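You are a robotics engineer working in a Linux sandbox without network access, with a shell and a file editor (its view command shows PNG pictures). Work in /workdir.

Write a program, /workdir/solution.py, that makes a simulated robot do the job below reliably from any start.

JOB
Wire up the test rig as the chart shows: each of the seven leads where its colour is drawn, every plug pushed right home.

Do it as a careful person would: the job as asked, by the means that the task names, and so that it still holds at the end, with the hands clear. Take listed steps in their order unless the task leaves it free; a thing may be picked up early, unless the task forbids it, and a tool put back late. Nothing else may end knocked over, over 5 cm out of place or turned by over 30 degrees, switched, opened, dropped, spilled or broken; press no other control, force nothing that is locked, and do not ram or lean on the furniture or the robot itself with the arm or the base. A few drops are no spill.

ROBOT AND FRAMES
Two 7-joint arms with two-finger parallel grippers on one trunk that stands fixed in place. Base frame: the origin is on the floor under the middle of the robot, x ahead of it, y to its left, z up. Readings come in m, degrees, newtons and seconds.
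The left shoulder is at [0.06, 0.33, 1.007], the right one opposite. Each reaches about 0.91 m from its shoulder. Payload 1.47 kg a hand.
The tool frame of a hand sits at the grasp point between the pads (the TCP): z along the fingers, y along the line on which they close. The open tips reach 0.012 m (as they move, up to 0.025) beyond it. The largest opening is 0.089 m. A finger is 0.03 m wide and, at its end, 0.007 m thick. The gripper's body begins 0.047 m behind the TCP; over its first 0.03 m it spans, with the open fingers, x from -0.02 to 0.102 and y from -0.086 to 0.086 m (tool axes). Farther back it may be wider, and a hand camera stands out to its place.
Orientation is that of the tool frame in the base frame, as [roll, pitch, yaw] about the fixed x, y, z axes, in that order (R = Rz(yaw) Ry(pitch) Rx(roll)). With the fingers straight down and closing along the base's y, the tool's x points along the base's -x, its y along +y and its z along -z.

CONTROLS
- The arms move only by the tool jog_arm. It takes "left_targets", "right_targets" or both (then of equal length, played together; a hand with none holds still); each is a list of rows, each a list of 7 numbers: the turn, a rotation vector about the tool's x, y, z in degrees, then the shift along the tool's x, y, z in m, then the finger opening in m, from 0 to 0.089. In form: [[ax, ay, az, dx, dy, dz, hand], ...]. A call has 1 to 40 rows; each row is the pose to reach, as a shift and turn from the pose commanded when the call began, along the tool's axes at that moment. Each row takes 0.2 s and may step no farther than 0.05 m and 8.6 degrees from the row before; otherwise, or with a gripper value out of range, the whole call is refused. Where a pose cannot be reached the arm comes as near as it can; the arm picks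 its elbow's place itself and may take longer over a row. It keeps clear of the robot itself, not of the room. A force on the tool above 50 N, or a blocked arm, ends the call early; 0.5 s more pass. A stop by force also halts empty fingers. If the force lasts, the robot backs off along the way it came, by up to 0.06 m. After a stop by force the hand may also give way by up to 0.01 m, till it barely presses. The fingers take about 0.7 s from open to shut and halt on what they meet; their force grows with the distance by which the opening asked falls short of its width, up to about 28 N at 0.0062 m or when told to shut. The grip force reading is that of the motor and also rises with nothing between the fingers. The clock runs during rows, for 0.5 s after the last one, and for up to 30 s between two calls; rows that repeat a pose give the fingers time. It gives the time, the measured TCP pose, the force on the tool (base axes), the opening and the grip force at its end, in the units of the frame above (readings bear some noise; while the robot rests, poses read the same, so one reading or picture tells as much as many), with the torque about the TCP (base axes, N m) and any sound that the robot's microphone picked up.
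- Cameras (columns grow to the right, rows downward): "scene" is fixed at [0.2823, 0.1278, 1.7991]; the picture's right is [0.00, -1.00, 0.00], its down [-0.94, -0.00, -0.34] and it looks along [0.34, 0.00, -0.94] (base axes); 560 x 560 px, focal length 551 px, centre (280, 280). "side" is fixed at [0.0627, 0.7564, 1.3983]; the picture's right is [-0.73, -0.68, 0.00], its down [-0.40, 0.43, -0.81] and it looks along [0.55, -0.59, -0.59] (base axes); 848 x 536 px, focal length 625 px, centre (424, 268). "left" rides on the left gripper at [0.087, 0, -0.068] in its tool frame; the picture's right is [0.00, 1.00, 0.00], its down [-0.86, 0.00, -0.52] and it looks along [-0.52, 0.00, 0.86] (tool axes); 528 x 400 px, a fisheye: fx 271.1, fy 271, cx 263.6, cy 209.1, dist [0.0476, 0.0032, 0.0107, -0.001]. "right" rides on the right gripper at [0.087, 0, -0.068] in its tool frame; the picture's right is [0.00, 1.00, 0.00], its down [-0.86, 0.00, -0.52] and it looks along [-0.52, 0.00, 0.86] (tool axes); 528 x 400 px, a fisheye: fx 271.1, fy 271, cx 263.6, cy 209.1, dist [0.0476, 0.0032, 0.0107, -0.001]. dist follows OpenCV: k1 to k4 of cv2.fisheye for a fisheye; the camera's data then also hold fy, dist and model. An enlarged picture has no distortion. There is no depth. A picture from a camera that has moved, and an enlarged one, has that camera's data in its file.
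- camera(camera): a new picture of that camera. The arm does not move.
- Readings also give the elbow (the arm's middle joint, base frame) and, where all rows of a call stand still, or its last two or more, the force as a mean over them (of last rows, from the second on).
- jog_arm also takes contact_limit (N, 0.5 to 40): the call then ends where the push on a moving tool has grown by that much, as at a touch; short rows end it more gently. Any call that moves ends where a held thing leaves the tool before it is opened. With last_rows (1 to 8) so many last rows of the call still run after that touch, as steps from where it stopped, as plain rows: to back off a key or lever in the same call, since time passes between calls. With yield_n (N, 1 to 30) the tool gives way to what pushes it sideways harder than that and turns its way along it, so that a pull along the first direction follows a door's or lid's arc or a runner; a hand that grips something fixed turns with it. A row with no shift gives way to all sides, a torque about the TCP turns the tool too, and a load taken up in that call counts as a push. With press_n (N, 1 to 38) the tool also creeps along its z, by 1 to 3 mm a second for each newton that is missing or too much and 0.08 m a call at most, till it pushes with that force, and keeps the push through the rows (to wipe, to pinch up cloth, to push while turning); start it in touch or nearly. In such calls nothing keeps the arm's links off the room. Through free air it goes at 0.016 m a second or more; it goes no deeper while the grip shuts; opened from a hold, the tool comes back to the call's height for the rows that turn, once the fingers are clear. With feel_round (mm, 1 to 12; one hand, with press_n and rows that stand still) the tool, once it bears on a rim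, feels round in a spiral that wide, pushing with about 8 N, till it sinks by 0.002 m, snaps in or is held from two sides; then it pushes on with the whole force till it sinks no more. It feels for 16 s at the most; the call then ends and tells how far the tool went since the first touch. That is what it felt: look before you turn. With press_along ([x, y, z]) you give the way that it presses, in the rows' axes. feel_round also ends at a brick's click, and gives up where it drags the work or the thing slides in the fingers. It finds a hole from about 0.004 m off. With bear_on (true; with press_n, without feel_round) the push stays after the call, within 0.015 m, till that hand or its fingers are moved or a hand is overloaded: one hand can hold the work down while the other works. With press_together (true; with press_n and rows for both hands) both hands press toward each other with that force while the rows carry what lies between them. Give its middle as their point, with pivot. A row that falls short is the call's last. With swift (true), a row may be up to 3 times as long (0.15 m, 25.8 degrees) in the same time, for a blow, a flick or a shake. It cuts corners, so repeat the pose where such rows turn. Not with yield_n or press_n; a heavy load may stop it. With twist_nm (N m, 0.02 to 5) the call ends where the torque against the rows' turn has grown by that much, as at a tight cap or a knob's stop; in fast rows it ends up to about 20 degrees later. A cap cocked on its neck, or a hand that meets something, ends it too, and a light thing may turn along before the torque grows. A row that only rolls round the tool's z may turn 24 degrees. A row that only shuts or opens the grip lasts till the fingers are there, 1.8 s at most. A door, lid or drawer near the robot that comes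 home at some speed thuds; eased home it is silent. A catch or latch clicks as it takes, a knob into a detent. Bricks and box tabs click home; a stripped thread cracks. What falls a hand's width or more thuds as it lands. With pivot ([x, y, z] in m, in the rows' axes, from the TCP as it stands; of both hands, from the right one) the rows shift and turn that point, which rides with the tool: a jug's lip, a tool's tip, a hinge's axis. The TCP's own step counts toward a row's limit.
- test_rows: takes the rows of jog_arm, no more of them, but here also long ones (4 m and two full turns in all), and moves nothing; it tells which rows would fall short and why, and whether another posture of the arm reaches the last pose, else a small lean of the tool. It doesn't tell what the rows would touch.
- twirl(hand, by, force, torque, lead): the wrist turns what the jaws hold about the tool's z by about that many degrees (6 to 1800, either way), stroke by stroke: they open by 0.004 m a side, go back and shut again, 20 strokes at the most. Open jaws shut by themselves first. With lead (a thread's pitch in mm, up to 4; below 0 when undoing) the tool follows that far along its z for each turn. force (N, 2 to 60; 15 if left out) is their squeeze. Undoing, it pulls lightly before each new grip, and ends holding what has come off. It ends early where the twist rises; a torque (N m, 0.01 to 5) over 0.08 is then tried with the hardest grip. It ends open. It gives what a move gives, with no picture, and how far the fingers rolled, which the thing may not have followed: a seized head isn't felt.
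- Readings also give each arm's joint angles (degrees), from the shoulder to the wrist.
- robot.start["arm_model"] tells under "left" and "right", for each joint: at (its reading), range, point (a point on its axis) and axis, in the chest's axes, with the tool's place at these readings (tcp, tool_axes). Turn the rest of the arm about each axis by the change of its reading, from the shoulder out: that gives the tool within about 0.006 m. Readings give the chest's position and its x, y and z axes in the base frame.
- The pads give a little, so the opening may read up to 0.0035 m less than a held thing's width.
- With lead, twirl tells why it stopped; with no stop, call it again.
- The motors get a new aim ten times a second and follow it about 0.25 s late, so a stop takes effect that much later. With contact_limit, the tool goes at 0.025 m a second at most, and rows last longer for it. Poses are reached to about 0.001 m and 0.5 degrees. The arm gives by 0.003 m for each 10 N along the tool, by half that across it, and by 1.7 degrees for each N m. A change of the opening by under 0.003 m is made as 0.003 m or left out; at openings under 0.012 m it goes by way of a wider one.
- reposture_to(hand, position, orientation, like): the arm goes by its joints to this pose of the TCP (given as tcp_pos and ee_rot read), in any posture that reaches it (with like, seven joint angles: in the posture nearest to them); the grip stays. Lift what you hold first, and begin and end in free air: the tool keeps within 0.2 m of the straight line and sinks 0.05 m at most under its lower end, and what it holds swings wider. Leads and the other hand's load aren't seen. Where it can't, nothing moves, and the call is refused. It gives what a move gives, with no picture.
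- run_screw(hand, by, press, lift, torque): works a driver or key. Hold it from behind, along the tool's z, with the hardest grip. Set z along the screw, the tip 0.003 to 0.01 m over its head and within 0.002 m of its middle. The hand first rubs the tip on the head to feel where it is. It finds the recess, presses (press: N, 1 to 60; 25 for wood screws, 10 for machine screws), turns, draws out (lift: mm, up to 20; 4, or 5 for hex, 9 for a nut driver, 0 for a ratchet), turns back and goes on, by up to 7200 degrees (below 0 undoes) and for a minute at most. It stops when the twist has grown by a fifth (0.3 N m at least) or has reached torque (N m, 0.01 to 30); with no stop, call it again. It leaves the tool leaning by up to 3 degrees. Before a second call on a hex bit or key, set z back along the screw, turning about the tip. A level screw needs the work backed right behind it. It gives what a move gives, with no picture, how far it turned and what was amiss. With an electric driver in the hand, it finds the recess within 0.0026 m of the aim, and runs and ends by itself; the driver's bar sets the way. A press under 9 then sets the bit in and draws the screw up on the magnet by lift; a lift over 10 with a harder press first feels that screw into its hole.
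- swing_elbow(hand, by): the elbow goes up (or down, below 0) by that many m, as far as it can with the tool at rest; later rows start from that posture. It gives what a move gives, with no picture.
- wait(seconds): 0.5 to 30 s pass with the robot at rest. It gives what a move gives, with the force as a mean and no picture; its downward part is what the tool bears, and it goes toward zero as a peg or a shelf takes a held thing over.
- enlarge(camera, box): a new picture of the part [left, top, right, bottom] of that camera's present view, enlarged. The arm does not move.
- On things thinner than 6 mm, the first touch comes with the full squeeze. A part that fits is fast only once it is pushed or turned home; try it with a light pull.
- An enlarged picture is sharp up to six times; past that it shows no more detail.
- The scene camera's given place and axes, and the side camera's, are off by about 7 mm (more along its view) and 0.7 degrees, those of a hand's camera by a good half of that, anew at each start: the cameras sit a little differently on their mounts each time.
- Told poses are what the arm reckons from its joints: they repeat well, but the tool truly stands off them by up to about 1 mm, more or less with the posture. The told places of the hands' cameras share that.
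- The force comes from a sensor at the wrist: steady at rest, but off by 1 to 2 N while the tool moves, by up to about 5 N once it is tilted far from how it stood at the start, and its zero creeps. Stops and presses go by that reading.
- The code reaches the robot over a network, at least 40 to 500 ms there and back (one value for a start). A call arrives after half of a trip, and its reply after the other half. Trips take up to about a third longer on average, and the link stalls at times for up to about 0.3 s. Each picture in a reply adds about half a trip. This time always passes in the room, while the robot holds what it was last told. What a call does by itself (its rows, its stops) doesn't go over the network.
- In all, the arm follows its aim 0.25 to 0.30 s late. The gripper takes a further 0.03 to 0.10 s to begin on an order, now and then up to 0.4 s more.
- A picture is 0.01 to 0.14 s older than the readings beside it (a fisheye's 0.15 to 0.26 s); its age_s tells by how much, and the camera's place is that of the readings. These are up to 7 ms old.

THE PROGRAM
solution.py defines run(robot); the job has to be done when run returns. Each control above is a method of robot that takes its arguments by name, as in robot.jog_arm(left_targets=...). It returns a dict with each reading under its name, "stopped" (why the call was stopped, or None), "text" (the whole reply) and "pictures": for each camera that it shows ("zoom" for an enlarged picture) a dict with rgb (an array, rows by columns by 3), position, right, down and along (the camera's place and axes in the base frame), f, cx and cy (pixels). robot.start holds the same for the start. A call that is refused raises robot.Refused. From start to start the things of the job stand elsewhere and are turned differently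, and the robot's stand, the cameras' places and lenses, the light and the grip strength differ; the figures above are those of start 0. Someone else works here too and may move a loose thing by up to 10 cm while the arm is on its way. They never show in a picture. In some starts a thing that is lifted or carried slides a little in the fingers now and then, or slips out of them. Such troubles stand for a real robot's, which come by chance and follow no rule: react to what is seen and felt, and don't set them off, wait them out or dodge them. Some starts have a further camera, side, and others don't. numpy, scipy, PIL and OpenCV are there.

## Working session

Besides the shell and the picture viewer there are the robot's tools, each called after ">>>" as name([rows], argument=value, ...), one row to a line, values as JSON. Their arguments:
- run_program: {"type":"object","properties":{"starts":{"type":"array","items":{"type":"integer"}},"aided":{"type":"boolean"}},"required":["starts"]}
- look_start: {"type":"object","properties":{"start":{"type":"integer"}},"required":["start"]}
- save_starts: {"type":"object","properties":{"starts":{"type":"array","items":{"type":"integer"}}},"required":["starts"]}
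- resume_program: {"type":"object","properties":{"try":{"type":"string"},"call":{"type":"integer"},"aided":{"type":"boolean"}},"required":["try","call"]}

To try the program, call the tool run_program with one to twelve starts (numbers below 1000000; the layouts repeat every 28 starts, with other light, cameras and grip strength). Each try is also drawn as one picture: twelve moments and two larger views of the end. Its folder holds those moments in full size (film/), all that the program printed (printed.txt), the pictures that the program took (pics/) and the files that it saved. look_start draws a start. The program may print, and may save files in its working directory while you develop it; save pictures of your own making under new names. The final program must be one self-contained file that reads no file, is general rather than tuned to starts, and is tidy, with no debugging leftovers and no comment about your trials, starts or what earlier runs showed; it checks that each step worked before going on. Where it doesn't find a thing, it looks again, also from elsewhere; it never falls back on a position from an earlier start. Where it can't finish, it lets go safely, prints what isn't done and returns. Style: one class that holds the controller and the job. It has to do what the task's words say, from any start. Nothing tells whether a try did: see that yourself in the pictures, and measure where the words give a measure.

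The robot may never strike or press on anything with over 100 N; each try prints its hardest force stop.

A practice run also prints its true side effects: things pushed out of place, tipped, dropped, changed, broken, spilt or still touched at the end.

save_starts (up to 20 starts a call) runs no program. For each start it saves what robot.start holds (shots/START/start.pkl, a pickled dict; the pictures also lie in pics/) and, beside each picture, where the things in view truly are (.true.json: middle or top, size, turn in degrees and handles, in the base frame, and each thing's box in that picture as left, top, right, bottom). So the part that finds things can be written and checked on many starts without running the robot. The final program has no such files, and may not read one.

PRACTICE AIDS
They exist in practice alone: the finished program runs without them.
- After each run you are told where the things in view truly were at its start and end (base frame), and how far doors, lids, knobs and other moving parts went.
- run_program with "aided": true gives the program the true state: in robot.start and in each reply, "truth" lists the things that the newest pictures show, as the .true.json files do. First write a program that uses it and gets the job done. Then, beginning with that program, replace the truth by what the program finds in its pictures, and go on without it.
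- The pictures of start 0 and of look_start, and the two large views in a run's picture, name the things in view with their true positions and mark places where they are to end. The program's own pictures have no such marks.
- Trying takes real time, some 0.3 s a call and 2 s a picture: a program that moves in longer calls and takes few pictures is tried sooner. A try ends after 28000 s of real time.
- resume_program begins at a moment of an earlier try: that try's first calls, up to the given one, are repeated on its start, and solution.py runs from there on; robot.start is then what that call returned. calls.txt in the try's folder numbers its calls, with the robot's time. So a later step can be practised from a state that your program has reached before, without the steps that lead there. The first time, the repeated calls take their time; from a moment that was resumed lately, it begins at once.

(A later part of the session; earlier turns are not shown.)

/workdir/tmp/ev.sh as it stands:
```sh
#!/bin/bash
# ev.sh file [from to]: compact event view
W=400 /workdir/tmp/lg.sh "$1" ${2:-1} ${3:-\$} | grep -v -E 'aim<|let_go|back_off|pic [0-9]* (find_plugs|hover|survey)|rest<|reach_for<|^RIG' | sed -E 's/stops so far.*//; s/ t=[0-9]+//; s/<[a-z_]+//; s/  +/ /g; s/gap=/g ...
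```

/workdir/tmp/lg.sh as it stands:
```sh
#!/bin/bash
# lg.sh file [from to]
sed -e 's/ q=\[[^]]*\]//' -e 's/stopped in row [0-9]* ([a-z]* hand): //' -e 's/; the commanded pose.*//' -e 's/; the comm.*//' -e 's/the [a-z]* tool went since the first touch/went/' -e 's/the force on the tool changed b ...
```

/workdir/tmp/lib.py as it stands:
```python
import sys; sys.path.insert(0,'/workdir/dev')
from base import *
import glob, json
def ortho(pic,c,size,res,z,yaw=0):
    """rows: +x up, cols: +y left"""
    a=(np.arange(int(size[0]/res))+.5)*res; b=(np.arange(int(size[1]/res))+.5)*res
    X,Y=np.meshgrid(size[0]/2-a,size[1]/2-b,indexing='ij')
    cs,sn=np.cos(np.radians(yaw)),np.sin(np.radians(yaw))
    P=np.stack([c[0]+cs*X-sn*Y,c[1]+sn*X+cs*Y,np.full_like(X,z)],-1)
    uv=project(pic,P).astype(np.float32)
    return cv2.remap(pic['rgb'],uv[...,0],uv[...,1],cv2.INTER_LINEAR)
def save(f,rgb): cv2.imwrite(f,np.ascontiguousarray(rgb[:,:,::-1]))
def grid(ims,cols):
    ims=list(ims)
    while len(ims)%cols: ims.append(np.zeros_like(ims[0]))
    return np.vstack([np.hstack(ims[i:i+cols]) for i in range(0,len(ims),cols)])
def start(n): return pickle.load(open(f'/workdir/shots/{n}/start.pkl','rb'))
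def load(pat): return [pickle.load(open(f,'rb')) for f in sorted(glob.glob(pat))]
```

```bash
cd /workdir; cat dev/dbg.py; for s in 0 1 2 3 4 5; do echo "--- $s"; grep -n -E '^(==|!!|END|>>)' runs/021_start$s/log.txt | cut -c1-130 | head -70; done
```

```text
import time as _time, pickle as _pickle, traceback as _tb, sys as _sys
def _callers(n=8):
    f=_sys._getframe(2); out=[]
    while f and len(out)<n: out.append(f.f_code.co_name); f=f.f_back
    return out
CAP=1900
class Dbg(Wiring):
    def __init__(s, robot):
        s.f=open('log.txt','w'); s.n=0; s.k=0; s.t0=_time.time(); s.tag='survey'
        super().__init__(robot)
    def log(s,*a):
        with np.printoptions(precision=4,suppress=True,linewidth=200): print(*a,file=s.f,flush=True)
    def call(s,name,**kw):
        if _time.time()-s.t0>CAP: raise KeyError('time cap')
        who=[f for f in _callers() if f not in('move','go','call','travel')][:2]
        try: r=super().call(name,**kw)
        except Exception as e: s.log('  REFUSED',name,who,e); raise
        s.n+=1
        h=kw.get('hand') or kw.get('camera') or ('left' if 'left_targets' in kw else 'right')
        if name in('camera','enlarge') or h not in SIDE:
            s.truth=r.get('truth'); return r
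        p=s.pose(h)
        extra=[l for l in r['text'].split('\n') if not l.startswith(('clock','left_','right_','chest','left joints','right joints'))]
        s.log(f"  {s.n} t={r.get('clock'):.0f} {'<'.join(who)} {h[0]} [{p[0]*1e3:.1f} {p[1]*1e3:.1f} {p[2]*1e3:.1f} | {p[3]:.0f} {p[4]:.1f} {p[5]:.0f}] F={s.state[h+'_wrist_force']} gap={s.state[h+'_finger_gap']*1e3:.1f} q={[round(x) for x in s.state[h+'_joint angles']]}",*[e[:170] for e in extra if not e.startswith('stops so far')])
        return r
    def can_follow(s,hand,way):
        tr=s.robot.test_rows; txt=['refused']
        class R:
            Refused=s.robot.Refused
            def test_rows(_,**k):
                r=tr(**k); txt[0]=r['text']; return r
        real,s.robot=s.robot,R()
        try: ok=super().can_follow(hand,way)
        finally: s.robot=real
        s.n+=1
        if not ok: s.log('  cannot follow',np.round(way[-1],2),txt[0][txt[0].find('(row'):][:70])
        return ok
    def photograph(s,hand,about=None,radius=None,tag=None):
        p=super().photograph(hand,about,radius); s.k+=1
        tag=tag or _callers()[0]
        d={k:v for k,v in p.items() if k!='rgb'}
        d.update(origin=s.origin,rig_axes=s.axes,mount=s.mount[hand],about=about,job=s.tag,filled=set(s.filled),truth=getattr(s,'truth',None),png=cv2.imencode('.png',p['rgb'])[1])
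        _pickle.dump(d,open(f'p{s.k:03d}_{tag}.pkl','wb')); s.log(f'  pic {s.k} {tag}')
        return p
    def survey(s):
        super().survey(); s.log('RIG',s.origin,np.degrees(np.arctan2(s.axes[1,0],s.axes[0,0])),s.mount)
    def detect(s,*a):
        r=super().detect(*a)
        s.log('  detect',*[f"({p['place'][0]*1e3:.0f},{p['place'][1]*1e3:.0f},{p['place'][2]*1e3:.0f} {p['yaw']} {p['kind'][:3].replace(' o','e')} {p['score']:.2f})" for p in r]); return r
    def _m(s,name,hand,plug,*a):
        s.log('>>',name,plug['kind'],np.round(plug['place']*1e3),plug['yaw'])
        r=getattr(super(),name)(hand,plug,*a)
        if not r: s.log('   no way')
        return r
    def take(s,*a): return s._m('take',*a)
    def shift(s,*a): return s._m('shift',*a)
    def nudge(s,*a): return s._m('nudge',*a)
    def connect(s,hand,colour,sockets,socket):
        s.tag=(colour,socket); s.log('==',colour,socket,'call',s.n,'real',round(_time.time()-s.t0))
        _pickle.dump({k:v for k,v in s.__dict__.items() if k in('origin','axes','mount','gap','drift','yaw','filled','joints','n','k','sockets','lens')},open(f'state_{s.n:04d}.pkl','wb'))
        super().connect(hand,colour,sockets,socket)
    def push_in(s,hand,*a):
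        p=s.pose(hand); s.photograph(hand,p[:3]+[-0.006,0,-0.02],0.07,tag='hover')
        for t in s.truth or []:
            c=(np.array(t['centre'])-s.origin)@s.axes if 'plug' in t['name'] else 9
            if np.linalg.norm(c-p[:3])<0.04: s.log('  held',np.round((c-p[:3])*1e3,1),t['tilt'])
        return super().push_in(hand,*a)
_print=print
def print(*a,**k):
    if 'file' in k: return _print(*a,**k)
    _W.log('!!',*a)
    if str(a[0]).startswith(('Not plugged','All leads')): _print(*a)
def run(robot):
    global _W
    _W=w=Dbg(robot)
    try: w.run()
    except Exception: w.log(_tb.format_exc()); _print(_tb.format_exc()[-60:])
    w.log('END real',round(_time.time()-w.t0))
--- 0
22:== black jig - call 27 real 48
29:>> take banana [-30.  94.   0.] 0
40:== black supply - call 43 real 97
47:>> take banana [-30. 136.   0.] 348
58:== red supply + call 59 real 144
65:>> take banana [ 41. 171.   0.] 20
76:== red meter A call 75 real 197
83:>> take banana [ 45. 176.   0.] 308
85:>> shift banana [ 45. 176.   0.] 308
99:>> take banana [-25. 238.   0.] 328
114:!! red to meter A: the plug did not go in
123:>> take banana [-26. 240.   0.] 320
142:!! red to meter A: the plug did not go in
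151:>> shift banana [-19. 234.   0.] 316
165:>> nudge banana [-25. 251.   0.] 312
176:>> nudge banana [-32. 260.   0.] 312
187:>> take banana [-13. 238.   0.] 308
203:!! red to meter A: the plug did not go in
206:== yellow jig + call 196 real 805
213:>> take banana [-82. 180.   0.] 20
224:== yellow meter COM call 212 real 848
231:>> take banana [-88. 204.   0.] 316
242:== grey supply 12V call 228 real 899
249:>> take barrel [-38. 324.   0.] 40
251:>> take barrel [-59. 350.   0.] 40
253:>> shift barrel [-38. 324.   0.] 40
267:>> take barrel [-14. 158.   0.] 48
278:== grey hub 12V call 258 real 1009
285:>> take barrel [ 30. 222.   0.] 320
287:>> shift barrel [ 30. 222.   0.] 320
301:>> take barrel [  1. 215.   0.] 320
307:!! grey to hub 12V: the plug does not sit right in the fingers
316:>> take barrel [  1. 216.   0.] 320
322:!! grey to hub 12V: the plug does not sit right in the fingers
331:>> shift barrel [  1. 216.   0.] 320
345:>> nudge barrel [-21. 209.   0.] 328
356:>> nudge barrel [-21. 204.   0.] 324
367:>> take barrel [-30. 210.   0.] 324
380:== white jig DATA call 354 real 1278
387:>> take C [  18. -322.    0.] 340
398:== white hub 1 call 370 real 1357
411:>> take A [  29. -270.    0.] 100
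413:>> shift A [  29. -270.    0.] 100
415:>> nudge A [  29. -270.    0.] 100
426:>> nudge A on edge [  34. -273.    0.] 80
437:>> take A [  38. -274.    0.] 104
439:>> shift A [  38. -274.    0.] 104
480:END real 1503
--- 1
24:== black jig - call 30 real 50
31:>> take banana [-20.  92.   0.] 20
33:>> take banana [-30. 125.   0.] 16
44:== black supply - call 46 real 92
51:>> take banana [-20.  80.   0.] 356
53:>> shift banana [-20.  80.   0.] 356
55:>> nudge banana [-20.  80.   0.] 356
66:>> take banana [-30.  84.   0.] 348
68:>> shift banana [-30.  84.   0.] 348
70:>> nudge banana [-30.  84.   0.] 348
81:>> take banana [-48.  99.   0.] 348
83:>> shift banana [-48.  99.   0.] 348
97:>> take banana [-46. 155.   0.] 324
108:== red supply + call 98 real 227
115:>> take banana [ 47. 194.   0.] 12
117:>> take banana [ 40. 228.   0.] 12
119:>> shift banana [ 47. 194.   0.] 12
133:>> take banana [  1. 153.   0.] 12
144:== red meter A call 128 real 313
151:>> take banana [ 27. 227.   0.] 316
153:>> shift banana [ 27. 227.   0.] 316
167:>> take banana [  4. 226.   0.] 324
181:== yellow jig + call 161 real 438
188:>> take banana [-59. 196.   0.] 12
199:== yellow meter COM call 177 real 481
206:>> take banana [-62. 217.   0.] 308
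217:== grey supply 12V call 193 real 529
224:>> take barrel [ 66. 335.   0.] 16
226:>> take barrel [ 57. 369.   0.] 12
228:>> shift barrel [ 66. 335.   0.] 16
242:>> take barrel [  1. 186.   0.] 16
253:== grey hub 12V call 223 real 612
260:>> take barrel [107. 170.   0.] 316
262:>> shift barrel [107. 170.   0.] 316
276:>> take barrel [  2. 200.   0.] 320
289:== white jig DATA call 255 real 693
296:>> take C [ -45. -322.    0.] 0
307:== white hub 1 call 271 real 748
314:>> take A [ -43. -273.    0.] 16
316:>> shift A [ -43. -273.    0.] 16
318:>> nudge A [ -43. -273.    0.] 16
329:>> take A [ -66. -295.    0.] 24
340:== green hub 2 call 298 real 825
347:>> take A [ -51. -467.    0.] 328
364:!! green to hub 2: the plug did not go in
373:>> nudge C on edge [ -55. -451.    0.] 64
384:>> nudge C on edge [ -77. -439.    0.] 52
395:>> shift C on edge [ -98. -422.    0.] 44
409:>> shift C on edge [ -75. -452.    0.] 44
423:>> nudge C on edge [ -46. -464.    0.] 44
438:>> nudge A on edge [ -17. -184.   36.] 256
443:== green purple phone call 399 real 1245
450:>> take C [ -48. -460.    0.] 44
456:!! green to purple phone: the plug does not sit right in the fingers
465:>> take C [ -48. -462.    0.] 44
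471:!! green to purple phone: the plug does not sit right in the fingers
480:>> shift C [ -47. -462.    0.] 44
494:>> shift C [  -2. -448.    0.] 44
508:>> nudge C [  15. -420.    0.] 44
519:>> nudge C [   3. -432.    0.] 44
530:>> take C [  -9. -444.    0.] 44
570:END real 1501
--- 2
27:== black jig - call 31 real 49
34:>> take banana [ 34. 103.   0.] 16
36:>> shift banana [ 34. 103.   0.] 16
50:>> take banana [-45. 231.   0.] 12
65:!! black to jig -: the plug did not go in
74:>> take banana [-44. 231.   0.] 0
89:!! black to jig -: the plug did not go in
98:>> shift banana [-44. 231.   0.] 356
112:>> nudge banana [-57. 259.   0.] 348
123:>> nudge banana [-73. 262.   0.] 340
134:>> take banana [-76. 264.   0.] 336
151:!! black to jig -: the plug did not go in
154:== black supply - call 149 real 473
161:>> take banana [-75. 265.   0.] 336
176:!! black to supply -: the plug did not go in
185:>> take banana [-73. 262.   0.] 328
200:!! black to supply -: the plug did not go in
209:>> shift banana [-73. 262.   0.] 328
223:>> shift banana [-74. 227.   0.] 332
237:>> nudge banana [-44. 212.   0.] 332
248:>> nudge banana [-46. 200.   0.] 336
259:>> take banana [-46. 196.   0.] 340
261:>> shift banana [-46. 196.   0.] 340
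269:== red supply + call 257 real 781
276:>> take banana [-75. 154.   0.] 348
287:== red meter A call 273 real 824
294:>> take banana [-53. 193.   0.] 336
307:!! red to meter A: the left hand did not arrive (stopped in row 3 (left hand): the held thing left the tool; the commanded pos
310:== yellow jig + call 293 real 913
317:>> take banana [  3. 232.   0.] 348
319:>> take banana [ 12. 266.   0.] 344
321:>> shift banana [  3. 232.   0.] 348
335:>> take banana [ 12. 266.   0.] 344
337:>> shift banana [ 12. 266.   0.] 344
351:>> take banana [-59. 242.   0.] 0
359:!! yellow to jig +: the plug did not go in
368:>> take banana [-17. 139.   0.] 124
370:>> nudge banana [-17. 139.   0.] 124
381:>> take banana [ -3. 117.   0.] 120
383:>> nudge banana [ -3. 117.   0.] 120
394:>> take banana [ 25. 116.   0.] 120
396:>> shift banana [ 25. 116.   0.] 120
411:>> take banana [-13. 156.   0.] 92
422:== yellow meter COM call 390 real 1286
429:>> take banana [-71. 127.   0.] 340
444:!! yellow to meter COM: the plug did not go in
453:>> take banana [-73. 127.   0.] 328
455:>> shift banana [-73. 127.   0.] 328
469:>> take banana [-54. 159.   0.] 296
471:>> shift banana [-54. 159.   0.] 296
485:>> take banana [-56. 195.   0.] 284
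487:>> nudge banana [-56. 195.   0.] 284
525:END real 1509
--- 3
26:== black jig - call 32 real 52
33:>> take banana [68. 91.  0.] 16
35:>> take banana [ 60. 124.   0.] 16
46:== black supply - call 48 real 96
53:>> take banana [57. 81.  0.] 352
55:>> shift banana [57. 81.  0.] 352
69:>> take banana [-15. 157.   0.] 320
71:>> shift banana [-15. 157.   0.] 320
86:>> take banana [-46. 186.   0.] 320
106:!! black to supply -: the plug did not go in
115:>> take banana [-38. 177.   0.] 4
126:== red supply + call 120 real 379
133:>> take banana [ 40. 175.   0.] 328
144:== red meter A call 136 real 423
151:>> take banana [ 50. 199.   0.] 296
153:>> shift banana [ 50. 199.   0.] 296
167:>> take banana [  0. 200.   0.] 304
178:== yellow jig + call 166 real 507
185:>> take banana [-41. 259.   0.] 0
196:== yellow meter COM call 182 real 549
203:>> take banana [-27. 254.   0.] 296
214:== grey supply 12V call 198 real 601
221:>> take barrel [ 62. 344.   0.] 24
232:== grey hub 12V call 214 real 662
239:>> take barrel [117. 150.   0.] 312
241:>> shift barrel [117. 150.   0.] 312
255:>> take barrel [ 18. 196.   0.] 324
268:== white jig DATA call 246 real 743
275:>> take C [  16. -332.    0.] 28
277:>> shift C [  16. -332.    0.] 28
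291:>> take C [ -44. -345.    0.] 28
302:== white hub 1 call 276 real 849
309:>> nudge A on edge [ -23. -287.    0.] 40
320:>> take A [ -16. -295.    0.] 52
323:!! white to hub 1: something lies under the fingers
332:>> nudge A on edge [   1. -303.    0.] 76
344:>> shift A on edge [ -10. -302.    0.] 52
358:>> shift A on edge [  -7. -320.    0.] 76
373:>> nudge A on edge [  32. -327.    0.] 88
384:>> nudge A on edge [  20. -324.    0.] 64
389:== green hub 2 call 361 real 1125
396:>> take A [ -42. -420.    0.] 336
409:== green purple phone call 380 real 1306
416:>> nudge C on edge [ -54. -438.    0.] 64
427:>> take C [ -78. -422.    0.] 52
437:== blue hub 3 call 407 real 1413
444:>> take A [-119. -295.    0.] 84
446:>> shift A [-119. -295.    0.] 84
460:>> take A [ -68. -370.    0.] 96
502:END real 1511
--- 4
27:== black jig - call 34 real 57
34:>> take banana [  9. 110.   0.] 348
36:>> take banana [ 17. 143.   0.] 348
38:>> shift banana [  9. 110.   0.] 348
52:>> take banana [  5. 147.   0.] 16
64:!! black to jig -: the left hand did not arrive (out of reach)
67:== black supply - call 67 real 145
187:!! black to supply -: no loose black plug was found
309:!! black to supply -: no loose black plug was found
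431:!! black to supply -: no loose black plug was found
553:!! black to supply -: no loose black plug was found
675:!! black to supply -: no loose black plug was found
797:!! black to supply -: no loose black plug was found
919:!! black to supply -: no loose black plug was found
922:== red supply + call 914 real 931
1042:!! red to supply +: no loose red plug was found
1164:!! red to supply +: no loose red plug was found
1286:!! red to supply +: no loose red plug was found
1408:!! red to supply +: no loose red plug was found
1530:!! red to supply +: no loose red plug was found
1565:END real 1596
--- 5
22:== black jig - call 27 real 46
29:>> take banana [21. 88.  0.] 4
31:>> take banana [ 20. 123.   0.] 0
42:== black supply - call 43 real 90
49:>> take banana [13. 84.  0.] 348
51:>> shift banana [13. 84.  0.] 348
53:>> nudge banana [13. 84.  0.] 348
64:>> take banana [-12. 102.   0.] 344
66:>> shift banana [-12. 102.   0.] 344
80:>> take banana [ -2. 155.   0.] 320
82:>> shift banana [ -2. 155.   0.] 320
96:>> take banana [-45. 258.   0.] 316
110:== red supply + call 101 real 280
117:>> take banana [-59. 186.   0.] 8
128:== red meter A call 117 real 329
135:>> take banana [-26. 205.   0.] 332
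146:== yellow jig + call 133 real 375
153:>> take banana [ 18. 221.   0.] 356
164:== yellow meter COM call 149 real 416
171:>> take banana [ 19. 246.   0.] 288
182:== grey supply 12V call 165 real 466
189:>> take barrel [ 26. 315.   0.] 8
200:== grey hub 12V call 181 real 528
207:>> take barrel [ 99. 166.   0.] 320
209:>> shift barrel [ 99. 166.   0.] 320
223:>> take barrel [  2. 200.   0.] 320
236:== white jig DATA call 213 real 617
243:>> take C [  39. -306.    0.] 32
245:>> shift C [  39. -306.    0.] 32
259:>> take C [ -43. -301.    0.] 20
261:>> shift C [ -43. -301.    0.] 20
278:>> take C [ -76. -342.    0.] 20
289:== white hub 1 call 260 real 756
296:>> take A [  15. -266.    0.] 72
298:>> shift A [  15. -266.    0.] 72
312:>> take A [ -77. -334.    0.] 116
323:== green hub 2 call 290 real 837
330:>> take A [ -14. -416.    0.] 12
340:== green purple phone call 306 real 895
347:>> take C [ -18. -438.    0.] 68
357:== blue hub 3 call 322 real 953
364:>> take A [ -24. -330.    0.] 4
374:== blue pink phone call 338 real 1011
381:>> take C [ -28. -359.    0.] 40
395:!! All leads are plugged in.
396:END real 1186
```

```bash
cd /workdir; sed -n 680,712p dev/main.py; W=170 tmp/ev.sh runs/021_start0/log.txt 76 206
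```

```text
        width, _, length, tip = PLUGS[kind]
        along, across = mesh(-length / 2 - 0.015, length / 2 + tip, -width / 2 - 0.015,
                             width / 2 + 0.015, 0.002)
        forward, sideways = heading(yaw)
        spots = place + along[..., None] * forward + across[..., None] * sideways
        return (self.lookup(view, litter, spots) * ((along > -length / 2) | (abs(across) > 0.007))).mean()

    # ---------------------------------------------------------------- moving a plug that lies badly

    @staticmethod
    def hand_yaw(hand, yaw):
        """The same direction as a yaw within the range of a hand."""
        return SIDE[hand] * ((SIDE[hand] * yaw + 240) % 360 - 240)

    def fits(self, hand, pose, gap, table):
        """Whether the hand can come down into a pose."""
        return (self.in_reach(hand, pose) and self.in_reach(hand, raised(pose, 0.06))
                and self.clearance(raised(pose, 0.002), self.outline(gap), table) > 0)

    def rests_on(self, plug, litter, pose, gap):
        """How far above a pose the fingers would come to rest on litter, and how much they meet."""
        spots = self.outline(gap, 4, 0.003) @ attitude(pose).T + pose[:3]
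        depths = self.lookup(plug["view"], litter, spots) + plug["place"][2] - spots[:, 2]
        return max(depths.max(), 0), (depths > 0.001).sum()

    def steep_grips(self, hand, plug):
        """Costs, poses and openings with which the hand can take a plug from above."""
        width, thickness = PLUGS[plug["kind"]][:2]
        forward, sideways = heading(plug["yaw"])
        table, litter, grips = self.obstacles(), self.litter(plug["view"], plug), []
        for flip, (lean, ahead), roll, shift, (room, aside) in product(
                (0, 180), ((-20, 0.007), (-8, 0.013), (8, 0.017), (20, 0.021), (35, 0.023)),
                (0, -10, 10, -20, 20), (0, 0.007, -0.007),
== red meter A call 75 real 197
 detect (46,175,0 310 ban 1.13) (121,80,0 130 ban 0.72) 
 pic 18 look_closely
 detect (45,176,0 308 ban 1.20) (87,117,0 124 ban 0.60) 
>> take banana [ 45. 176. 0.] 308
 no way
>> shift banana [ 45. 176. 0.] 308
 84 touch_down l [53.7 165.4 1.2 | -52 -7.9 0] F=[-0.6,-0.3,0.8] g22.4 TOUCH
 85 fingers l [53.8 165.2 1.5 | -52 -7.8 0] F=[-0.2,-0.5,0.9] g12.0
 86 shift l [-6.9 220.2 13.1 | -52 -8.3 -0] F=[-0.2,-0.1,-0.2] g12.0
 87 touch_down l [-7.4 219.3 2.9 | -52 -8.0 0] F=[-0.6,-1.1,1.5] g12.0 TOUCH
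 detect (-25,238,0 330 ban 1.08) (153,91,0 130 ban 0.54) 
 pic 20 look_closely
 detect (-25,238,0 328 ban 1.17) (30,191,0 132 ban 0.56) 
>> take banana [-25. 238. 0.] 328
 98 touch_down l [-14.7 231.4 4.1 | -32 -30.0 -0] F=[-0.8,-0.3,1.9] g21.6 TOUCH
 99 fingers l [-14.7 231.4 4.2 | -32 -30.0 -0] F=[0.1,-0.2,0.8] g12.0
 100 take l [102.3 -75.5 118.4 | 0 59.8 0] F=[-0.1,0.6,0.2] g12.0
 held [-11. 1. -20.9] 12
 102 push_in l [102.5 -74.5 101.9 | 0 60.2 0] F=[0.0,0.8,0.3] g12.0
 103 press l [96.1 -78.1 89.3 | -1 61.0 -1] F=[1.8,-2.4,8.0] g12.0 went: [-0.0066,-0.0023,-0.0002]
 104 push_in l [94.1 -74.4 94.6 | -0 60.1 -0] F=[0.1,1.0,0.2] g12.0
 105 push_in l [102.2 -75.4 101.6 | 0 60.1 0] F=[-0.2,0.7,0.3] g12.0
 106 press l [103.6 -69.2 88.8 | 0 60.3 0] F=[-2.7,-0.4,6.9] g12.0 went: [0.0014,0.007,-0.0001]
 107 push_in l [105.1 -66.6 97.6 | 0 60.1 0] F=[0.0,0.9,0.2] g12.0
 108 take l [-14.5 231.7 14.5 | -32 -29.9 0] F=[-0.3,-0.5,0.2] g12.0
 109 touch_down l [-14.6 230.3 3.6 | -32 -29.9 0] F=[-0.4,-0.3,0.7] g12.0 TOUCH
!! red to meter A: the plug did not go in
 detect (-25,239,0 320 ban 1.11) (160,98,0 140 ban 0.52) 
 pic 23 look_closely
 detect (-26,240,0 320 ban 1.15) (28,192,0 136 ban 0.59) 
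>> take banana [-26. 240. 0.] 320
 120 touch_down l [-15.9 232.8 3.5 | -40 -29.9 0] F=[-0.5,-0.3,1.1] g21.6 TOUCH
 121 fingers l [-15.9 232.7 3.5 | -40 -29.9 0] F=[-0.3,-0.3,0.2] g12.0
 122 take l [100.4 -76.6 116.8 | -1 59.8 0] F=[-0.1,0.8,0.4] g12.0
 held [ -7.1 0.1 -19.3] 15
 124 push_in l [104.0 -74.7 102.2 | 0 60.2 0] F=[-0.1,0.9,0.2] g12.0
 125 press l [99.5 -74.3 82.1 | -2 60.5 0] F=[-3.8,0.2,8.8] g12.0 went: [-0.0041,0.0014,-0.0047]
 126 press l [99.6 -74.5 82.0 | -1 60.6 -0] F=[-1.3,-0.7,6.3] g12.0 went: [0.0,-0.0005,-0.0002]
 127 press l [98.3 -74.5 80.3 | -1 62.6 0] F=[-2.7,1.6,26.6] g12.0
 128 push_in l [96.3 -71.1 84.3 | -1 60.3 0] F=[0.9,-0.2,3.5] g12.0
 129 push_in l [102.2 -74.1 99.4 | 0 59.6 -0] F=[-0.3,1.3,-0.2] g12.0
 130 press l [99.2 -74.7 80.5 | 0 61.7 0] F=[-1.9,4.6,9.2] g12.0 went: [-0.0034,0.0002,-0.0045]
 131 press l [96.9 -73.4 79.2 | -4 62.0 -1] F=[7.0,-4.7,6.9] g12.0 went: [-0.0024,0.0033,-0.0013]
 132 press l [91.9 -74.5 71.9 | -3 60.9 1] F=[-4.6,1.3,24.5] g12.0
 133 push_in l [92.0 -69.7 84.6 | -3 58.5 1] F=[-0.2,0.7,0.1] g12.0
 134 take l [-17.0 232.3 14.7 | -40 -30.0 0] F=[-0.5,-0.4,-0.1] g12.0
 135 touch_down l [-16.5 232.0 11.1 | -40 -30.0 0] F=[-0.6,-0.1,0.4] g12.0 TOUCH
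!! red to meter A: the plug did not go in
 detect (-19,233,0 310 ban 1.11) (167,100,0 140 ban 0.50) 
 pic 26 look_closely
 detect (-19,234,0 316 ban 1.15) (28,181,0 128 ban 0.63) 
>> shift banana [-19. 234. 0.] 316
 146 touch_down l [-9.3 223.9 0.8 | -44 -20.1 -0] F=[-0.6,0.0,0.3] g21.6 TOUCH
 147 fingers l [-9.2 223.9 1.0 | -44 -20.1 -0] F=[-0.1,0.2,0.2] g12.3
 148 shift l [-20.5 250.3 12.2 | -44 -19.9 0] F=[-0.2,0.1,-0.4] g12.3
 149 touch_down l [-19.4 249.6 1.2 | -44 -19.9 0] F=[-0.3,-0.2,0.6] g12.0 TOUCH
 detect (-25,251,0 310 ban 1.11) (159,97,0 130 ban 0.53) 
 pic 28 look_closely
 detect (-25,251,0 312 ban 1.19) (19,195,0 124 ban 0.58) 
>> nudge banana [-25. 251. 0.] 312
 159 nudge l [-14.7 260.7 31.0 | 42 -0.1 0] F=[-0.1,-0.1,-0.4] g0.0
 160 touch_down l [-13.3 260.9 11.4 | 42 -0.1 0] F=[-0.3,0.1,0.0] g0.0 TOUCH
 161 nudge l [-37.5 287.4 11.8 | 42 0.1 -0] F=[0.9,-0.5,2.6] g0.0
 162 nudge l [-37.4 287.6 60.1 | 42 0.1 -0] F=[-0.6,0.4,-0.2] g0.0
 detect (-31,259,0 310 ban 1.13) (151,89,0 120 ban 0.49) 
 pic 30 look_closely
 detect (-32,260,0 312 ban 1.17) (11,203,0 124 ban 0.58) 
>> nudge banana [-32. 260. 0.] 312
 170 nudge l [-20.7 269.6 31.8 | 42 0.2 0] F=[-0.1,0.3,-0.4] g0.0
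 171 touch_down l [-20.7 269.8 11.5 | 42 -0.1 -0] F=[-0.5,0.3,0.0] g0.0 TOUCH
 172 nudge l [-44.2 295.6 11.9 | 42 -0.0 0] F=[0.5,-0.9,3.4] g0.0
 173 nudge l [-44.1 295.6 60.7 | 42 0.1 0] F=[-0.3,0.3,-0.6] g0.0
 detect (-13,237,0 310 ban 1.11) (164,99,0 130 ban 0.47) 
 pic 32 look_closely
 detect (-13,238,0 308 ban 1.19) (27,179,0 120 ban 0.58) 
>> take banana [-13. 238. 0.] 308
 182 touch_down l [-5.3 229.0 2.9 | -52 -30.0 0] F=[-0.9,0.4,0.9] g21.6 TOUCH
 183 fingers l [-6.1 228.9 3.1 | -52 -29.7 -0] F=[-0.8,0.0,0.3] g12.0
 184 take l [103.0 -76.0 116.3 | -0 59.6 0] F=[-0.2,1.0,-0.4] g12.0
 held [ -6.7 0.5 -17.8] 14
 186 push_in l [104.1 -75.1 102.5 | -0 60.1 0] F=[-0.2,1.1,-0.2] g12.0
 187 press l [99.1 -74.3 82.2 | -1 62.5 -0] F=[-0.7,1.9,1.5] g12.0 went: [-0.0054,0.0019,-0.0052] SANK
 188 press l [95.9 -72.8 81.2 | -6 63.3 -1] F=[4.1,-5.8,6.4] g12.0 went: [-0.0029,0.0039,-0.0014]
 189 push_in l [94.8 -65.9 94.5 | -5 62.2 -0] F=[0.2,1.3,-0.3] g12.0
 190 push_in l [103.7 -75.9 102.3 | -0 60.3 0] F=[0.3,1.1,-0.4] g12.0
 191 press l [95.3 -73.4 80.0 | -2 63.1 -1] F=[3.9,-3.9,7.9] g12.0 went: [-0.0075,0.0037,-0.005]
 192 push_in l [94.4 -68.4 94.3 | -2 61.8 -0] F=[0.1,1.3,-0.3] g12.0
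 193 take l [-5.7 227.9 15.0 | -52 -29.8 0] F=[-0.2,-0.3,-0.6] g12.0
 194 touch_down l [-6.3 228.9 6.1 | -52 -30.2 0] F=[-0.1,-0.1,-0.2] g12.0 TOUCH
!! red to meter A: the plug did not go in
== yellow jig + call 196 real 805
```

```bash
cd /workdir; W=220 tmp/lg.sh runs/021_start4/log.txt 48 75; sed -n 56,66p runs/021_start4/log.txt | grep -o 'q=.*' | cut -c1-200
```

```text
  detect (5,147,0 20 ban 1.02) (-33,184,0 340 ban 0.95) (43,161,0 200 ban 0.49)
  53 t=92 aim<look_closely l [-25.2 135.3 90.0 | 20 17.8 0] F=[-0.1, -0.1, 0.2] gap=88.8
  pic 13 look_closely
  detect (-33,184,0 344 ban 1.16) (5,147,0 16 ban 1.16) (53,159,0 192 ban 0.54) (4,176,0 172 ban 0.49)
>> take banana [  5. 147.   0.] 16
  56 t=97 reach_for<take l [15.8 149.7 24.6 | 16 -30.1 -0] F=[-0.9, 0.0, -0.1] gap=21.5
  57 t=100 touch_down<reach_for l [16.6 150.9 4.1 | 16 -30.4 0] F=[-1.3, 0.2, 1.5] gap=21.5 TOUCH
  58 t=101 fingers<take l [16.6 151.0 4.2 | 16 -30.3 0] F=[-1.0, 0.2, 0.6] gap=11.8
  59 t=106 take<_m l [1.1 42.8 109.9 | 0 60.0 0] F=[0.7, -0.1, 0.4] gap=11.8
  pic 14 hover
  held [ -2.6   1.6 -20.8] 1
  61 t=108 push_in<push_in l [1.7 44.3 94.5 | 0 60.1 0] F=[0.7, 0.5, 0.8] gap=11.8
  62 t=114 press<push_in l [1.4 42.8 66.2 | -0 62.0 0] F=[1.3, 0.3, 2.0] gap=11.8 went: [-0.0005, -0.0003, -0.0114] heard: snap SANK
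  63 t=116 fingers<back_off l [1.4 42.8 66.2 | -0 62.0 0] F=[0.7, 0.3, 0.9] gap=18.9
  64 t=117 back_off<take l [-37.8 43.3 96.1 | -0 58.7 -0] F=[0.2, 0.2, 0.9] gap=18.9 left hand out of reach, approached as far as the arm can: row 3 (row 3: the arm would meet the robot's body; short by 0.008 m and 2.0 d
  65 t=118 back_off<take l [-37.5 43.1 96.0 | -0 58.7 -0] F=[0.4, 0.2, 0.8] gap=18.9 left hand out of reach, approached as far as the arm can: row 1 (row 1: the arm would meet the robot's body; short by 0.02 m and 5.0 de
!! black to jig -: the left hand did not arrive (out of reach)
  66 t=120 fingers<let_go l [-37.4 43.3 96.0 | -0 58.5 0] F=[0.6, -0.1, 1.0] gap=27.4
  67 t=121 let_go<connect l [-37.4 43.3 96.0 | -0 58.5 0] F=[0.6, -0.1, 1.1] gap=27.4 left hand out of reach, approached as far as the arm can: row 1 (row 1: the arm would meet the robot's body; short by 0.025 m and 0.0 
== black supply - call 67 real 145
  cannot follow [  0.01   0.25   0.22 -60.    18.     0.  ] (row 1: the arm would meet the robot's body; short by 0.05 m and 0.0 d
  cannot follow [ -0.     0.24   0.22 -30.    18.     0.  ] (row 1: the arm would meet the robot's body; short by 0.05 m and 0.0 d
  cannot follow [  0.02   0.25   0.22 -90.    18.     0.  ] (row 1: the arm would meet the robot's body; short by 0.05 m and 0.0 d
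  cannot follow [  0.03   0.21   0.23 -60.     8.     0.  ] (row 1: the arm would meet the robot's body; short by 0.05 m and 0.0 d
  cannot follow [  0.01   0.25   0.27 -60.    18.     0.  ] (row 1: the arm would meet the robot's body; short by 0.05 m and 0.0 d
  cannot follow [  0.03   0.22   0.23 -30.     8.     0.  ] (row 1: the arm would meet the robot's body; short by 0.05 m and 0.0 d
  cannot follow [  0.02   0.21   0.23 -90.     8.     0.  ] (row 1: the arm would meet the robot's body; short by 0.05 m and 0.0 d
  cannot follow [ -0.     0.24   0.27 -30.    18.     0.  ] (row 1: the arm would meet the robot's body; short by 0.05 m and 0.0 d
q=[-7, 27, 43, 169, 38, -78, -10]
q=[-5, 33, 39, 168, 35, -82, -10]
q=[-1, 44, 32, 164, 29, -92, -9] the left tool went since the first touch: [-0.0005, -0.0003, -0.0114] heard: snap stopped in row 3 (left hand): it sank and bears again, or is held from two sides; the
q=[-1, 44, 32, 164, 29, -92, -9]
q=[0, 30, 41, 174, 40, -84, -4] left hand out of reach, approached as far as the arm can: row 3 (row 3: the arm would meet the robot's body; short by 0.008 m and 2.0 degrees)
q=[0, 30, 41, 174, 40, -84, -4] left hand out of reach, approached as far as the arm can: row 1 (row 1: the arm would meet the robot's body; short by 0.02 m and 5.0 degrees)
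q=[0, 30, 41, 174, 41, -84, -4]
q=[0, 30, 41, 174, 41, -84, -4] left hand out of reach, approached as far as the arm can: row 1 (row 1: the arm would meet the robot's body; short by 0.025 m and 0.0 degrees)
```

```bash
cd /workdir; W=150 tmp/ev.sh runs/021_start2/log.txt 34 97 | grep -v -E 'pic|detect'; echo ...; W=150 tmp/ev.sh runs/021_start2/log.txt 134 200 | grep -E 'held|press|>>|touch';  W=150 tmp/ev.sh runs/021_start2/log.txt 290 368 | grep -v -E 'pic|detect'; W=150 tmp/ev.sh runs/021_start2/log.txt 422 445 | grep -v -E 'pic|detect'
```

```text
>> take banana [ 34. 103. 0.] 16
 no way
>> shift banana [ 34. 103. 0.] 16
 40 touch_down l [47.3 105.4 1.0 | 16 -7.9 0] F=[-0.3,0.1,0.8] g21.6 TOUCH
 41 fingers l [47.4 105.4 1.0 | 16 -7.9 0] F=[0.2,-0.1,0.0] g12.0
 42 shift l [-33.4 233.6 13.3 | 16 -8.2 -0] F=[0.2,0.1,-0.2] g12.0
 43 touch_down l [-31.1 233.8 3.2 | 16 -7.8 0] F=[0.0,0.3,2.5] g12.0 TOUCH
>> take banana [-45. 231. 0.] 12
 54 touch_down l [-33.2 234.0 0.4 | 12 -30.1 0] F=[1.2,-0.1,0.6] g21.6 TOUCH
 55 fingers l [-33.2 234.0 0.4 | 12 -30.1 0] F=[1.0,0.0,0.2] g12.0
 56 take l [5.4 43.6 111.8 | 0 60.1 -0] F=[0.2,-0.7,-1.4] g12.0
 held [ -6.9 -0.7 -21.7] 7
 58 push_in l [6.2 43.6 93.7 | 0 60.1 -0] F=[0.1,-0.8,-1.5] g12.0
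 59 press l [2.5 43.8 76.4 | 0 61.9 -0] F=[0.1,-1.2,0.1] g12.0 went: [-0.0032,0.0,-0.0061] SANK
 60 push_in l [2.8 43.9 93.8 | 0 62.0 -0] F=[0.4,-0.7,-1.5] g12.0
 61 push_in l [5.5 43.2 94.2 | -0 60.1 0] F=[0.2,-0.8,-1.5] g12.0
 62 press l [2.9 43.8 76.2 | -0 61.5 -0] F=[1.3,-0.6,-0.4] g12.0 went: [-0.0021,0.0003,-0.0058] SANK
 63 push_in l [3.1 43.5 93.7 | -0 61.6 -0] F=[0.2,-0.8,-1.8] g12.0
 64 take l [-33.2 234.0 15.5 | 12 -29.9 -0] F=[1.4,0.0,0.0] g12.0
 65 touch_down l [-33.0 233.9 1.1 | 12 -30.0 0] F=[1.4,0.2,0.5] g12.0 TOUCH
!! black to jig -: the plug did not go in
>> take banana [-44. 231. 0.] 0
 76 touch_down l [-32.2 230.8 0.6 | -0 -30.1 0] F=[1.0,0.2,0.6] g21.6 TOUCH
 77 fingers l [-32.2 230.8 0.7 | -0 -30.1 0] F=[1.4,0.4,0.0] g12.0
 78 take l [4.8 43.2 111.2 | 0 60.4 -0] F=[0.0,-0.4,-1.7] g12.0
 held [ -7.3 -0.3 -21.1] 10
 80 push_in l [5.7 43.5 94.3 | -0 59.9 0] F=[0.2,-0.7,-1.9] g12.0
 81 press l [1.7 43.5 77.4 | 0 61.6 -0] F=[-0.1,-0.4,-0.2] g12.0 went: [-0.0033,-0.001,-0.0056] SANK
 82 push_in l [1.8 43.1 93.1 | 0 61.7 -0] F=[0.4,-0.7,-1.9] g12.0
 83 push_in l [6.1 43.3 94.8 | -0 60.1 0] F=[-0.2,-0.9,-1.7] g12.0
 84 press l [1.7 44.2 77.2 | -0 62.0 -1] F=[0.3,-1.0,-0.3] g12.0 went: [-0.0035,0.0006,-0.0057] SANK
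 85 push_in l [1.4 44.3 92.9 | -0 62.0 -1] F=[0.3,-0.7,-1.8] g12.0
 86 take l [-31.8 230.1 15.5 | 0 -29.9 -0] F=[1.1,0.1,-0.1] g12.0
 87 touch_down l [-32.5 230.6 1.1 | 0 -30.0 -0] F=[1.3,0.2,0.3] g12.0 TOUCH
!! black to jig -: the plug did not go in
...
>> take banana [-76. 264. 0.] 336
 134 touch_down l [-65.2 260.1 0.5 | -24 -30.3 0] F=[0.9,0.9,0.3] g21.6 TOUCH
 held [ -7.2 -1.6 -20.6] 5
 139 press l [3.2 44.2 74.1 | 0 61.8 -0] F=[1.3,-1.0,-1.1] g12.0 went: [-0.0016,0.001,-0.0072] SANK
 140 press l [3.1 44.2 73.5 | -1 62.9 -1] F=[7.3,-2.1,4.9] g12.0 went: [0.0001,0.0009,-0.0008]
 141 press l [3.8 44.5 72.9 | 0 62.9 -1] F=[0.5,0.0,26.8] g12.0
 144 press l [1.7 42.5 76.8 | -0 59.4 1] F=[-2.9,10.2,5.6] g12.0 went: [0.0015,-0.0017,-0.0017]
 147 touch_down l [-65.0 259.9 4.0 | -24 -29.9 -0] F=[1.0,0.9,0.2] g12.0 TOUCH
>> take banana [-75. 265. 0.] 336
 158 touch_down l [-64.8 260.1 0.4 | -24 -30.2 -0] F=[0.5,0.8,0.2] g21.6 TOUCH
 held [ -7.5 -0.6 -20.7] 9
 163 press l [102.0 11.2 110.7 | 0 61.8 -0] F=[-0.1,-0.7,0.1] g12.0 went: [-0.0044,-0.0004,-0.0058] SANK
 166 press l [101.1 11.8 110.9 | -0 62.2 -1] F=[-0.9,-0.9,0.0] g12.0 went: [-0.0043,0.0014,-0.0057] SANK
 169 touch_down l [-64.7 260.3 1.0 | -24 -30.0 -0] F=[0.8,0.6,0.5] g12.0 TOUCH
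>> take banana [-73. 262. 0.] 328
 180 touch_down l [-62.2 255.6 0.1 | -32 -29.9 0] F=[0.2,1.1,0.3] g22.5 TOUCH
 held [ -6.7 0.5 -22.6] 7
 185 press l [102.1 10.8 111.5 | -0 62.2 -0] F=[0.3,-0.7,-0.8] g12.0 went: [-0.0042,-0.001,-0.0062] SANK
 188 press l [101.2 11.7 111.2 | -0 62.0 -0] F=[0.2,-0.8,-0.7] g12.0 went: [-0.0054,0.0004,-0.0064] SANK
 191 touch_down l [-62.8 255.6 1.2 | -32 -30.1 -0] F=[0.6,1.2,0.5] g12.0 TOUCH
>> take banana [-53. 193. 0.] 336
 282 touch_down l [-40.8 187.4 0.4 | -24 -30.0 0] F=[0.7,0.7,0.2] g21.6 TOUCH
 283 fingers l [-40.9 187.4 0.4 | -24 -30.0 0] F=[0.6,0.9,-0.5] g12.0
 284 take l [106.0 -74.9 119.0 | 0 60.0 -0] F=[-0.1,-0.8,-1.6] g12.0
 held [ -6.7 -1.2 -21.9] 1
 286 push_in l [105.8 -75.1 101.4 | -0 60.1 0] F=[-0.3,-0.9,-1.8] g12.0
 287 press l [104.2 -74.6 78.6 | 0 61.8 -0] F=[-0.1,-0.9,-0.6] g12.0 went: [-0.0008,0.0003,-0.0092] SANK
 288 press l [104.0 -74.4 79.0 | 1 62.9 -0] F=[4.1,-1.6,5.0] g12.0 went: [-0.0001,-0.0005,-0.0001]
 289 press l [104.8 -74.1 74.2 | 0 63.8 -0] F=[-1.2,1.0,26.1] g12.0 heard: snap
!! red to meter A: the left hand did not arrive (the held thing left the tool
== yellow jig + call 293 real 913
>> take banana [ 3. 232. 0.] 348
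 no way
>> take banana [ 12. 266. 0.] 344
 no way
>> shift banana [ 3. 232. 0.] 348
 302 touch_down l [24.2 230.9 9.9 | -12 19.9 -0] F=[-0.7,-0.7,0.0] g22.5 TOUCH
 303 fingers l [24.2 230.9 10.0 | -12 19.9 -0] F=[-0.6,-0.6,0.0] g12.0
 304 shift l [5.4 183.0 21.9 | -12 20.1 0] F=[-0.6,-0.3,-0.4] g12.0
 305 touch_down l [7.0 183.0 17.6 | -12 19.9 -0] F=[-0.6,-0.7,-0.1] g12.0 TOUCH
>> take banana [ 12. 266. 0.] 344
 no way
>> shift banana [ 12. 266. 0.] 344
 316 touch_down l [23.4 261.3 -0.3 | -16 -7.8 0] F=[0.2,0.0,0.4] g21.6 TOUCH
 317 fingers l [23.9 262.2 -0.1 | -16 -7.8 -0] F=[-0.1,0.3,0.2] g12.0
 318 shift l [-47.9 240.6 11.5 | -16 -8.3 0] F=[0.2,-0.1,0.2] g12.0
 319 touch_down l [-47.2 242.2 0.9 | -16 -7.8 -0] F=[-0.1,0.2,0.0] g12.0 TOUCH
>> take banana [-59. 242. 0.] 0
 330 touch_down l [-45.3 242.4 4.6 | 0 -30.0 0] F=[1.3,0.6,0.9] g22.1 TOUCH
 331 fingers l [-46.4 242.7 4.7 | 0 -30.0 0] F=[0.9,0.3,0.1] g12.0
 332 take l [1.0 -1.3 109.4 | 0 59.9 0] F=[0.1,-0.8,-1.4] g2.3
 334 push_in l [2.3 0.5 94.3 | 0 59.9 0] F=[0.0,-0.8,-1.4] g2.3
 335 press l [-3.9 -8.5 62.3 | 3 61.0 0] F=[5.0,-0.7,5.5] g2.3 went: [-0.0061,-0.0103,-0.0002]
!! yellow to jig +: the plug did not go in
>> take banana [-17. 139. 0.] 124
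== yellow meter COM call 390 real 1286
>> take banana [-71. 127. 0.] 340
 399 touch_down l [-59.5 123.1 0.5 | -20 -29.7 0] F=[0.7,0.4,0.3] g21.6 TOUCH
 400 fingers l [-59.5 123.1 0.6 | -20 -29.7 0] F=[0.7,0.3,0.2] g12.0
 401 take l [106.9 -113.7 117.8 | -0 59.7 -0] F=[0.0,-0.9,-1.6] g12.0
 held [ -7.6 -0.5 -20.7] 10
 403 push_in l [105.6 -113.2 102.0 | -0 60.0 -0] F=[-0.1,-1.2,-1.2] g12.0
 404 press l [101.2 -112.2 84.5 | 0 61.8 -0] F=[0.7,-1.4,-0.3] g12.0 went: [-0.0044,0.0008,-0.0057] SANK
 405 push_in l [101.9 -111.7 101.4 | 0 61.9 -0] F=[-0.1,-1.0,-1.4] g12.0
 406 push_in l [105.3 -114.1 101.8 | 0 60.1 -0] F=[0.0,-1.4,-1.6] g12.0
 407 press l [100.7 -112.0 84.1 | 0 62.0 -0] F=[-1.2,-0.9,0.5] g12.0 went: [-0.0051,0.002,-0.0061] SANK
 408 push_in l [100.9 -112.3 101.2 | 0 62.0 -0] F=[0.0,-1.1,-1.5] g12.0
 409 take l [-58.8 122.8 15.1 | -20 -30.0 0] F=[0.7,0.6,-0.1] g12.0
 410 touch_down l [-59.7 123.4 1.1 | -20 -30.0 0] F=[0.8,0.7,0.3] g12.0 TOUCH
!! yellow to meter COM: the plug did not go in
```

```bash
cd /workdir; for s in 0 1 2 3 5; do grep -E '^(==|  held)' runs/021_start$s/log.txt | awk '/^==/{n=$2" "$3" "$4} /held/{$1=""; print n, $0}' | sed 's/call//' | tr -s ' ' | tr '\n' ';'; echo; echo; done; cat tmp/pl.py; cat tmp/mk.py; cat tmp/hv.py
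```

```text
black jig - [ -5.7 0.6 -19.9] 0;black supply - [ -6. 1.9 -20.3] 1;red supply + [ -6.1 1.2 -21.1] 1;red meter A [-11. 1. -20.9] 12;red meter A [ -7.1 0.1 -19.3] 15;red meter A [ -6.7 0.5 -17.8] 14;yellow jig + [ -6.5 0. -20. ] 1;yellow meter COM [ -6.6 0.5 -20.7] 3;grey supply 12V [ -6.1 0. -19.6] 11;grey hub 12V [ -7. 0.2 -18.9] 2;white jig DATA [ -4.6 0.9 -21.2] 2;

black jig - [ -5.6 -0.2 -21.5] 0;black supply - [ -5.8 0.1 -19.8] 1;red supply + [ -6.4 0.3 -20.6] 0;red meter A [ -5.8 -0.5 -20.2] 6;yellow jig + [ -5.7 -0.1 -21.1] 1;yellow meter COM [ -5.9 0.4 -20.5] 0;grey supply 12V [ -6.7 -0.4 -20. ] 1;grey hub 12V [ -5.9 -0.1 -18.6] 1;white jig DATA [ -4.1 -0. -18.4] 1;white hub 1 [ -4.2 -0.9 -18.7] 1;

black jig - [ -6.9 -0.7 -21.7] 7;black jig - [ -7.3 -0.3 -21.1] 10;black jig - [ -7.2 -1.6 -20.6] 5;black supply - [ -7.5 -0.6 -20.7] 9;black supply - [ -6.7 0.5 -22.6] 7;red supply + [ -5.9 -0.8 -20. ] 2;red meter A [ -6.7 -1.2 -21.9] 1;yellow jig + [ -5.3 -1.1 -18.2] 0;yellow meter COM [ -7.6 -0.5 -20.7] 10;

black jig - [ -5.5 0.3 -20.1] 0;black supply - [ -5.8 -0.2 -17.9] 1;black supply - [ -5.7 0.1 -20.4] 0;red supply + [ -6.2 0.7 -19.4] 1;red meter A [ -6.6 -0. -20. ] 1;yellow jig + [ -6. 0.8 -20.5] 1;yellow meter COM [ -6.4 0.6 -20. ] 1;grey supply 12V [ -6.2 0.5 -19.4] 1;grey hub 12V [ -6. -0.2 -18.2] 0;white jig DATA [ -3.9 -0.1 -16.3] 1;

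black jig - [ -6. -0.2 -20.1] 1;black supply - [ -7.1 0. -20.2] 1;red supply + [ -5.8 0.1 -19.3] 1;red meter A [ -6.5 -1.1 -20.6] 1;yellow jig + [ -6.1 -0.5 -19.2] 1;yellow meter COM [ -6.8 -0.9 -21.4] 1;grey supply 12V [ -5.9 -0.3 -17.5] 1;grey hub 12V [ -6.1 0.3 -18.7] 1;white jig DATA [ -5.5 -0.2 -19.6] 7;white hub 1 [ -5. 0.4 -19. ] 1;

import sys; sys.path.insert(0,'/workdir/dev'); sys.path.insert(0,'/workdir/tmp')
import pickle,glob,cv2,numpy as np
import main as W
from main import *
from lib import save,grid,start
class Fake:
    def __init__(s,n=0): s.start=start(n)
    class Refused(Exception): pass
_w=None
def loadp(f):
    global _w
    d=pickle.load(open(f,'rb')); d['rgb']=cv2.imdecode(d['png'],1)
    if _w is None: _w=Wiring(Fake())
    w=_w; w.origin,w.axes=d['origin'],d['rig_axes']; w.mount[d['hand']]=d['mount']; w.filled=d['filled']
    return w,w.placed(d)
def view(a):
    """x up, y left"""
    return np.ascontiguousarray(a[::-1,::-1])
def truths(w,d):
    out=[]
    for t in d.get('truth') or []:
        if 'plug' in t['name']:
            out.append((t['name'].split()[0],(np.array(t['centre'])-w.origin)@w.axes,t['yaw']+90,t['tilt'],t['size']))
    return out
import sys,glob,pickle,cv2,numpy as np
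# usage: mk.py out size cols files...
out,size,cols=sys.argv[1],int(sys.argv[2]),int(sys.argv[3])
ims=[]
for f in sys.argv[4:]:
    d=pickle.load(open(f,'rb')); im=cv2.imdecode(d['png'],1)[:,:,::-1]
    h,w=im.shape[:2]; s=size/max(h,w); im=cv2.resize(im,(int(w*s),int(h*s)),interpolation=cv2.INTER_AREA)
    c=np.zeros((size,size,3),np.uint8); c[:im.shape[0],:im.shape[1]]=im
    cv2.putText(c,f.split('/')[-2][-6:]+' '+f.split('/')[-1][:-4],(3,14),0,0.45,(0,255,0),1)
    ims.append(c)
while len(ims)%cols: ims.append(np.zeros_like(ims[0]))
cv2.imwrite(out,np.vstack([np.hstack(ims[i:i+cols]) for i in range(0,len(ims),cols)]))
from pl import *
for f in sys.argv[1:]:
    w,p=loadp(f); d=pickle.load(open(f,'rb')); P=d['pose']
    for t in d['truth'] or []:
        if 'plug' in t['name']:
            c=(np.array(t['centre'])-w.origin)@w.axes
            if np.linalg.norm(c-P[:3])<0.035: print(f[-28:-10],d['job'][1],np.round((c-P[:3])*1e3,1),'tilt',t['tilt'],'yaw',t['yaw'],'lean',round(P[4],1))
```

```bash
cd /workdir; python tmp/hv.py runs/021_start2/*hover.pkl runs/021_start0/*hover.pkl; python tmp/mk.py tmp/a.png 400 4 $(ls runs/021_start2/*hover.pkl | head -8) $(ls runs/021_start0/*hover.pkl | sed -n '3,6p')
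```

```text
ns/021_start2/p011 jig - [ -6.9  -0.7 -21.7] tilt 7 yaw -90.0 lean 60.1
ns/021_start2/p014 jig - [ -7.3  -0.3 -21.1] tilt 10 yaw -89.0 lean 60.4
ns/021_start2/p023 jig - [ -7.2  -1.6 -20.6] tilt 5 yaw -90.0 lean 60.1
ns/021_start2/p026 supply - [ -7.5  -0.6 -20.7] tilt 9 yaw -90.0 lean 60.3
ns/021_start2/p029 supply - [ -6.7   0.5 -22.6] tilt 7 yaw -90.0 lean 59.8
ns/021_start2/p042 supply + [ -5.9  -0.8 -20. ] tilt 2 yaw -90.0 lean 60.0
ns/021_start2/p045 meter A [ -6.7  -1.2 -21.9] tilt 1 yaw -180.0 lean 60.0
ns/021_start2/p061 jig + [ -5.3  -1.1 -18.2] tilt 0 yaw 90.0 lean 60.0
ns/021_start2/p064 meter COM [ -7.6  -0.5 -20.7] tilt 10 yaw 0.0 lean 59.7
ns/021_start0/p010 jig - [ -5.7   0.6 -19.9] tilt 0 yaw -90.0 lean 60.0
ns/021_start0/p013 supply - [ -6.    1.9 -20.3] tilt 1 yaw -179.0 lean 59.7
ns/021_start0/p016 supply + [ -6.1   1.2 -21.1] tilt 1 yaw -89.0 lean 59.8
ns/021_start0/p021 meter A [-11.    1.  -20.9] tilt 12 yaw 180.0 lean 59.8
ns/021_start0/p024 meter A [ -7.1   0.1 -19.3] tilt 15 yaw 180.0 lean 59.8
ns/021_start0/p033 meter A [ -6.7   0.5 -17.8] tilt 14 yaw 180.0 lean 59.6
ns/021_start0/p036 jig + [ -6.5   0.  -20. ] tilt 1 yaw -89.0 lean 59.9
ns/021_start0/p039 meter COM [ -6.6   0.5 -20.7] tilt 3 yaw -180.0 lean 60.2
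ns/021_start0/p044 supply 12V [ -6.1   0.  -19.6] tilt 11 yaw -90.0 lean 60.1
ns/021_start0/p059 hub 12V [ -7.    0.2 -18.9] tilt 2 yaw -180.0 lean 60.2
ns/021_start0/p062 jig DATA [ -4.6   0.9 -21.2] tilt 2 yaw -91.0 lean 59.8
```

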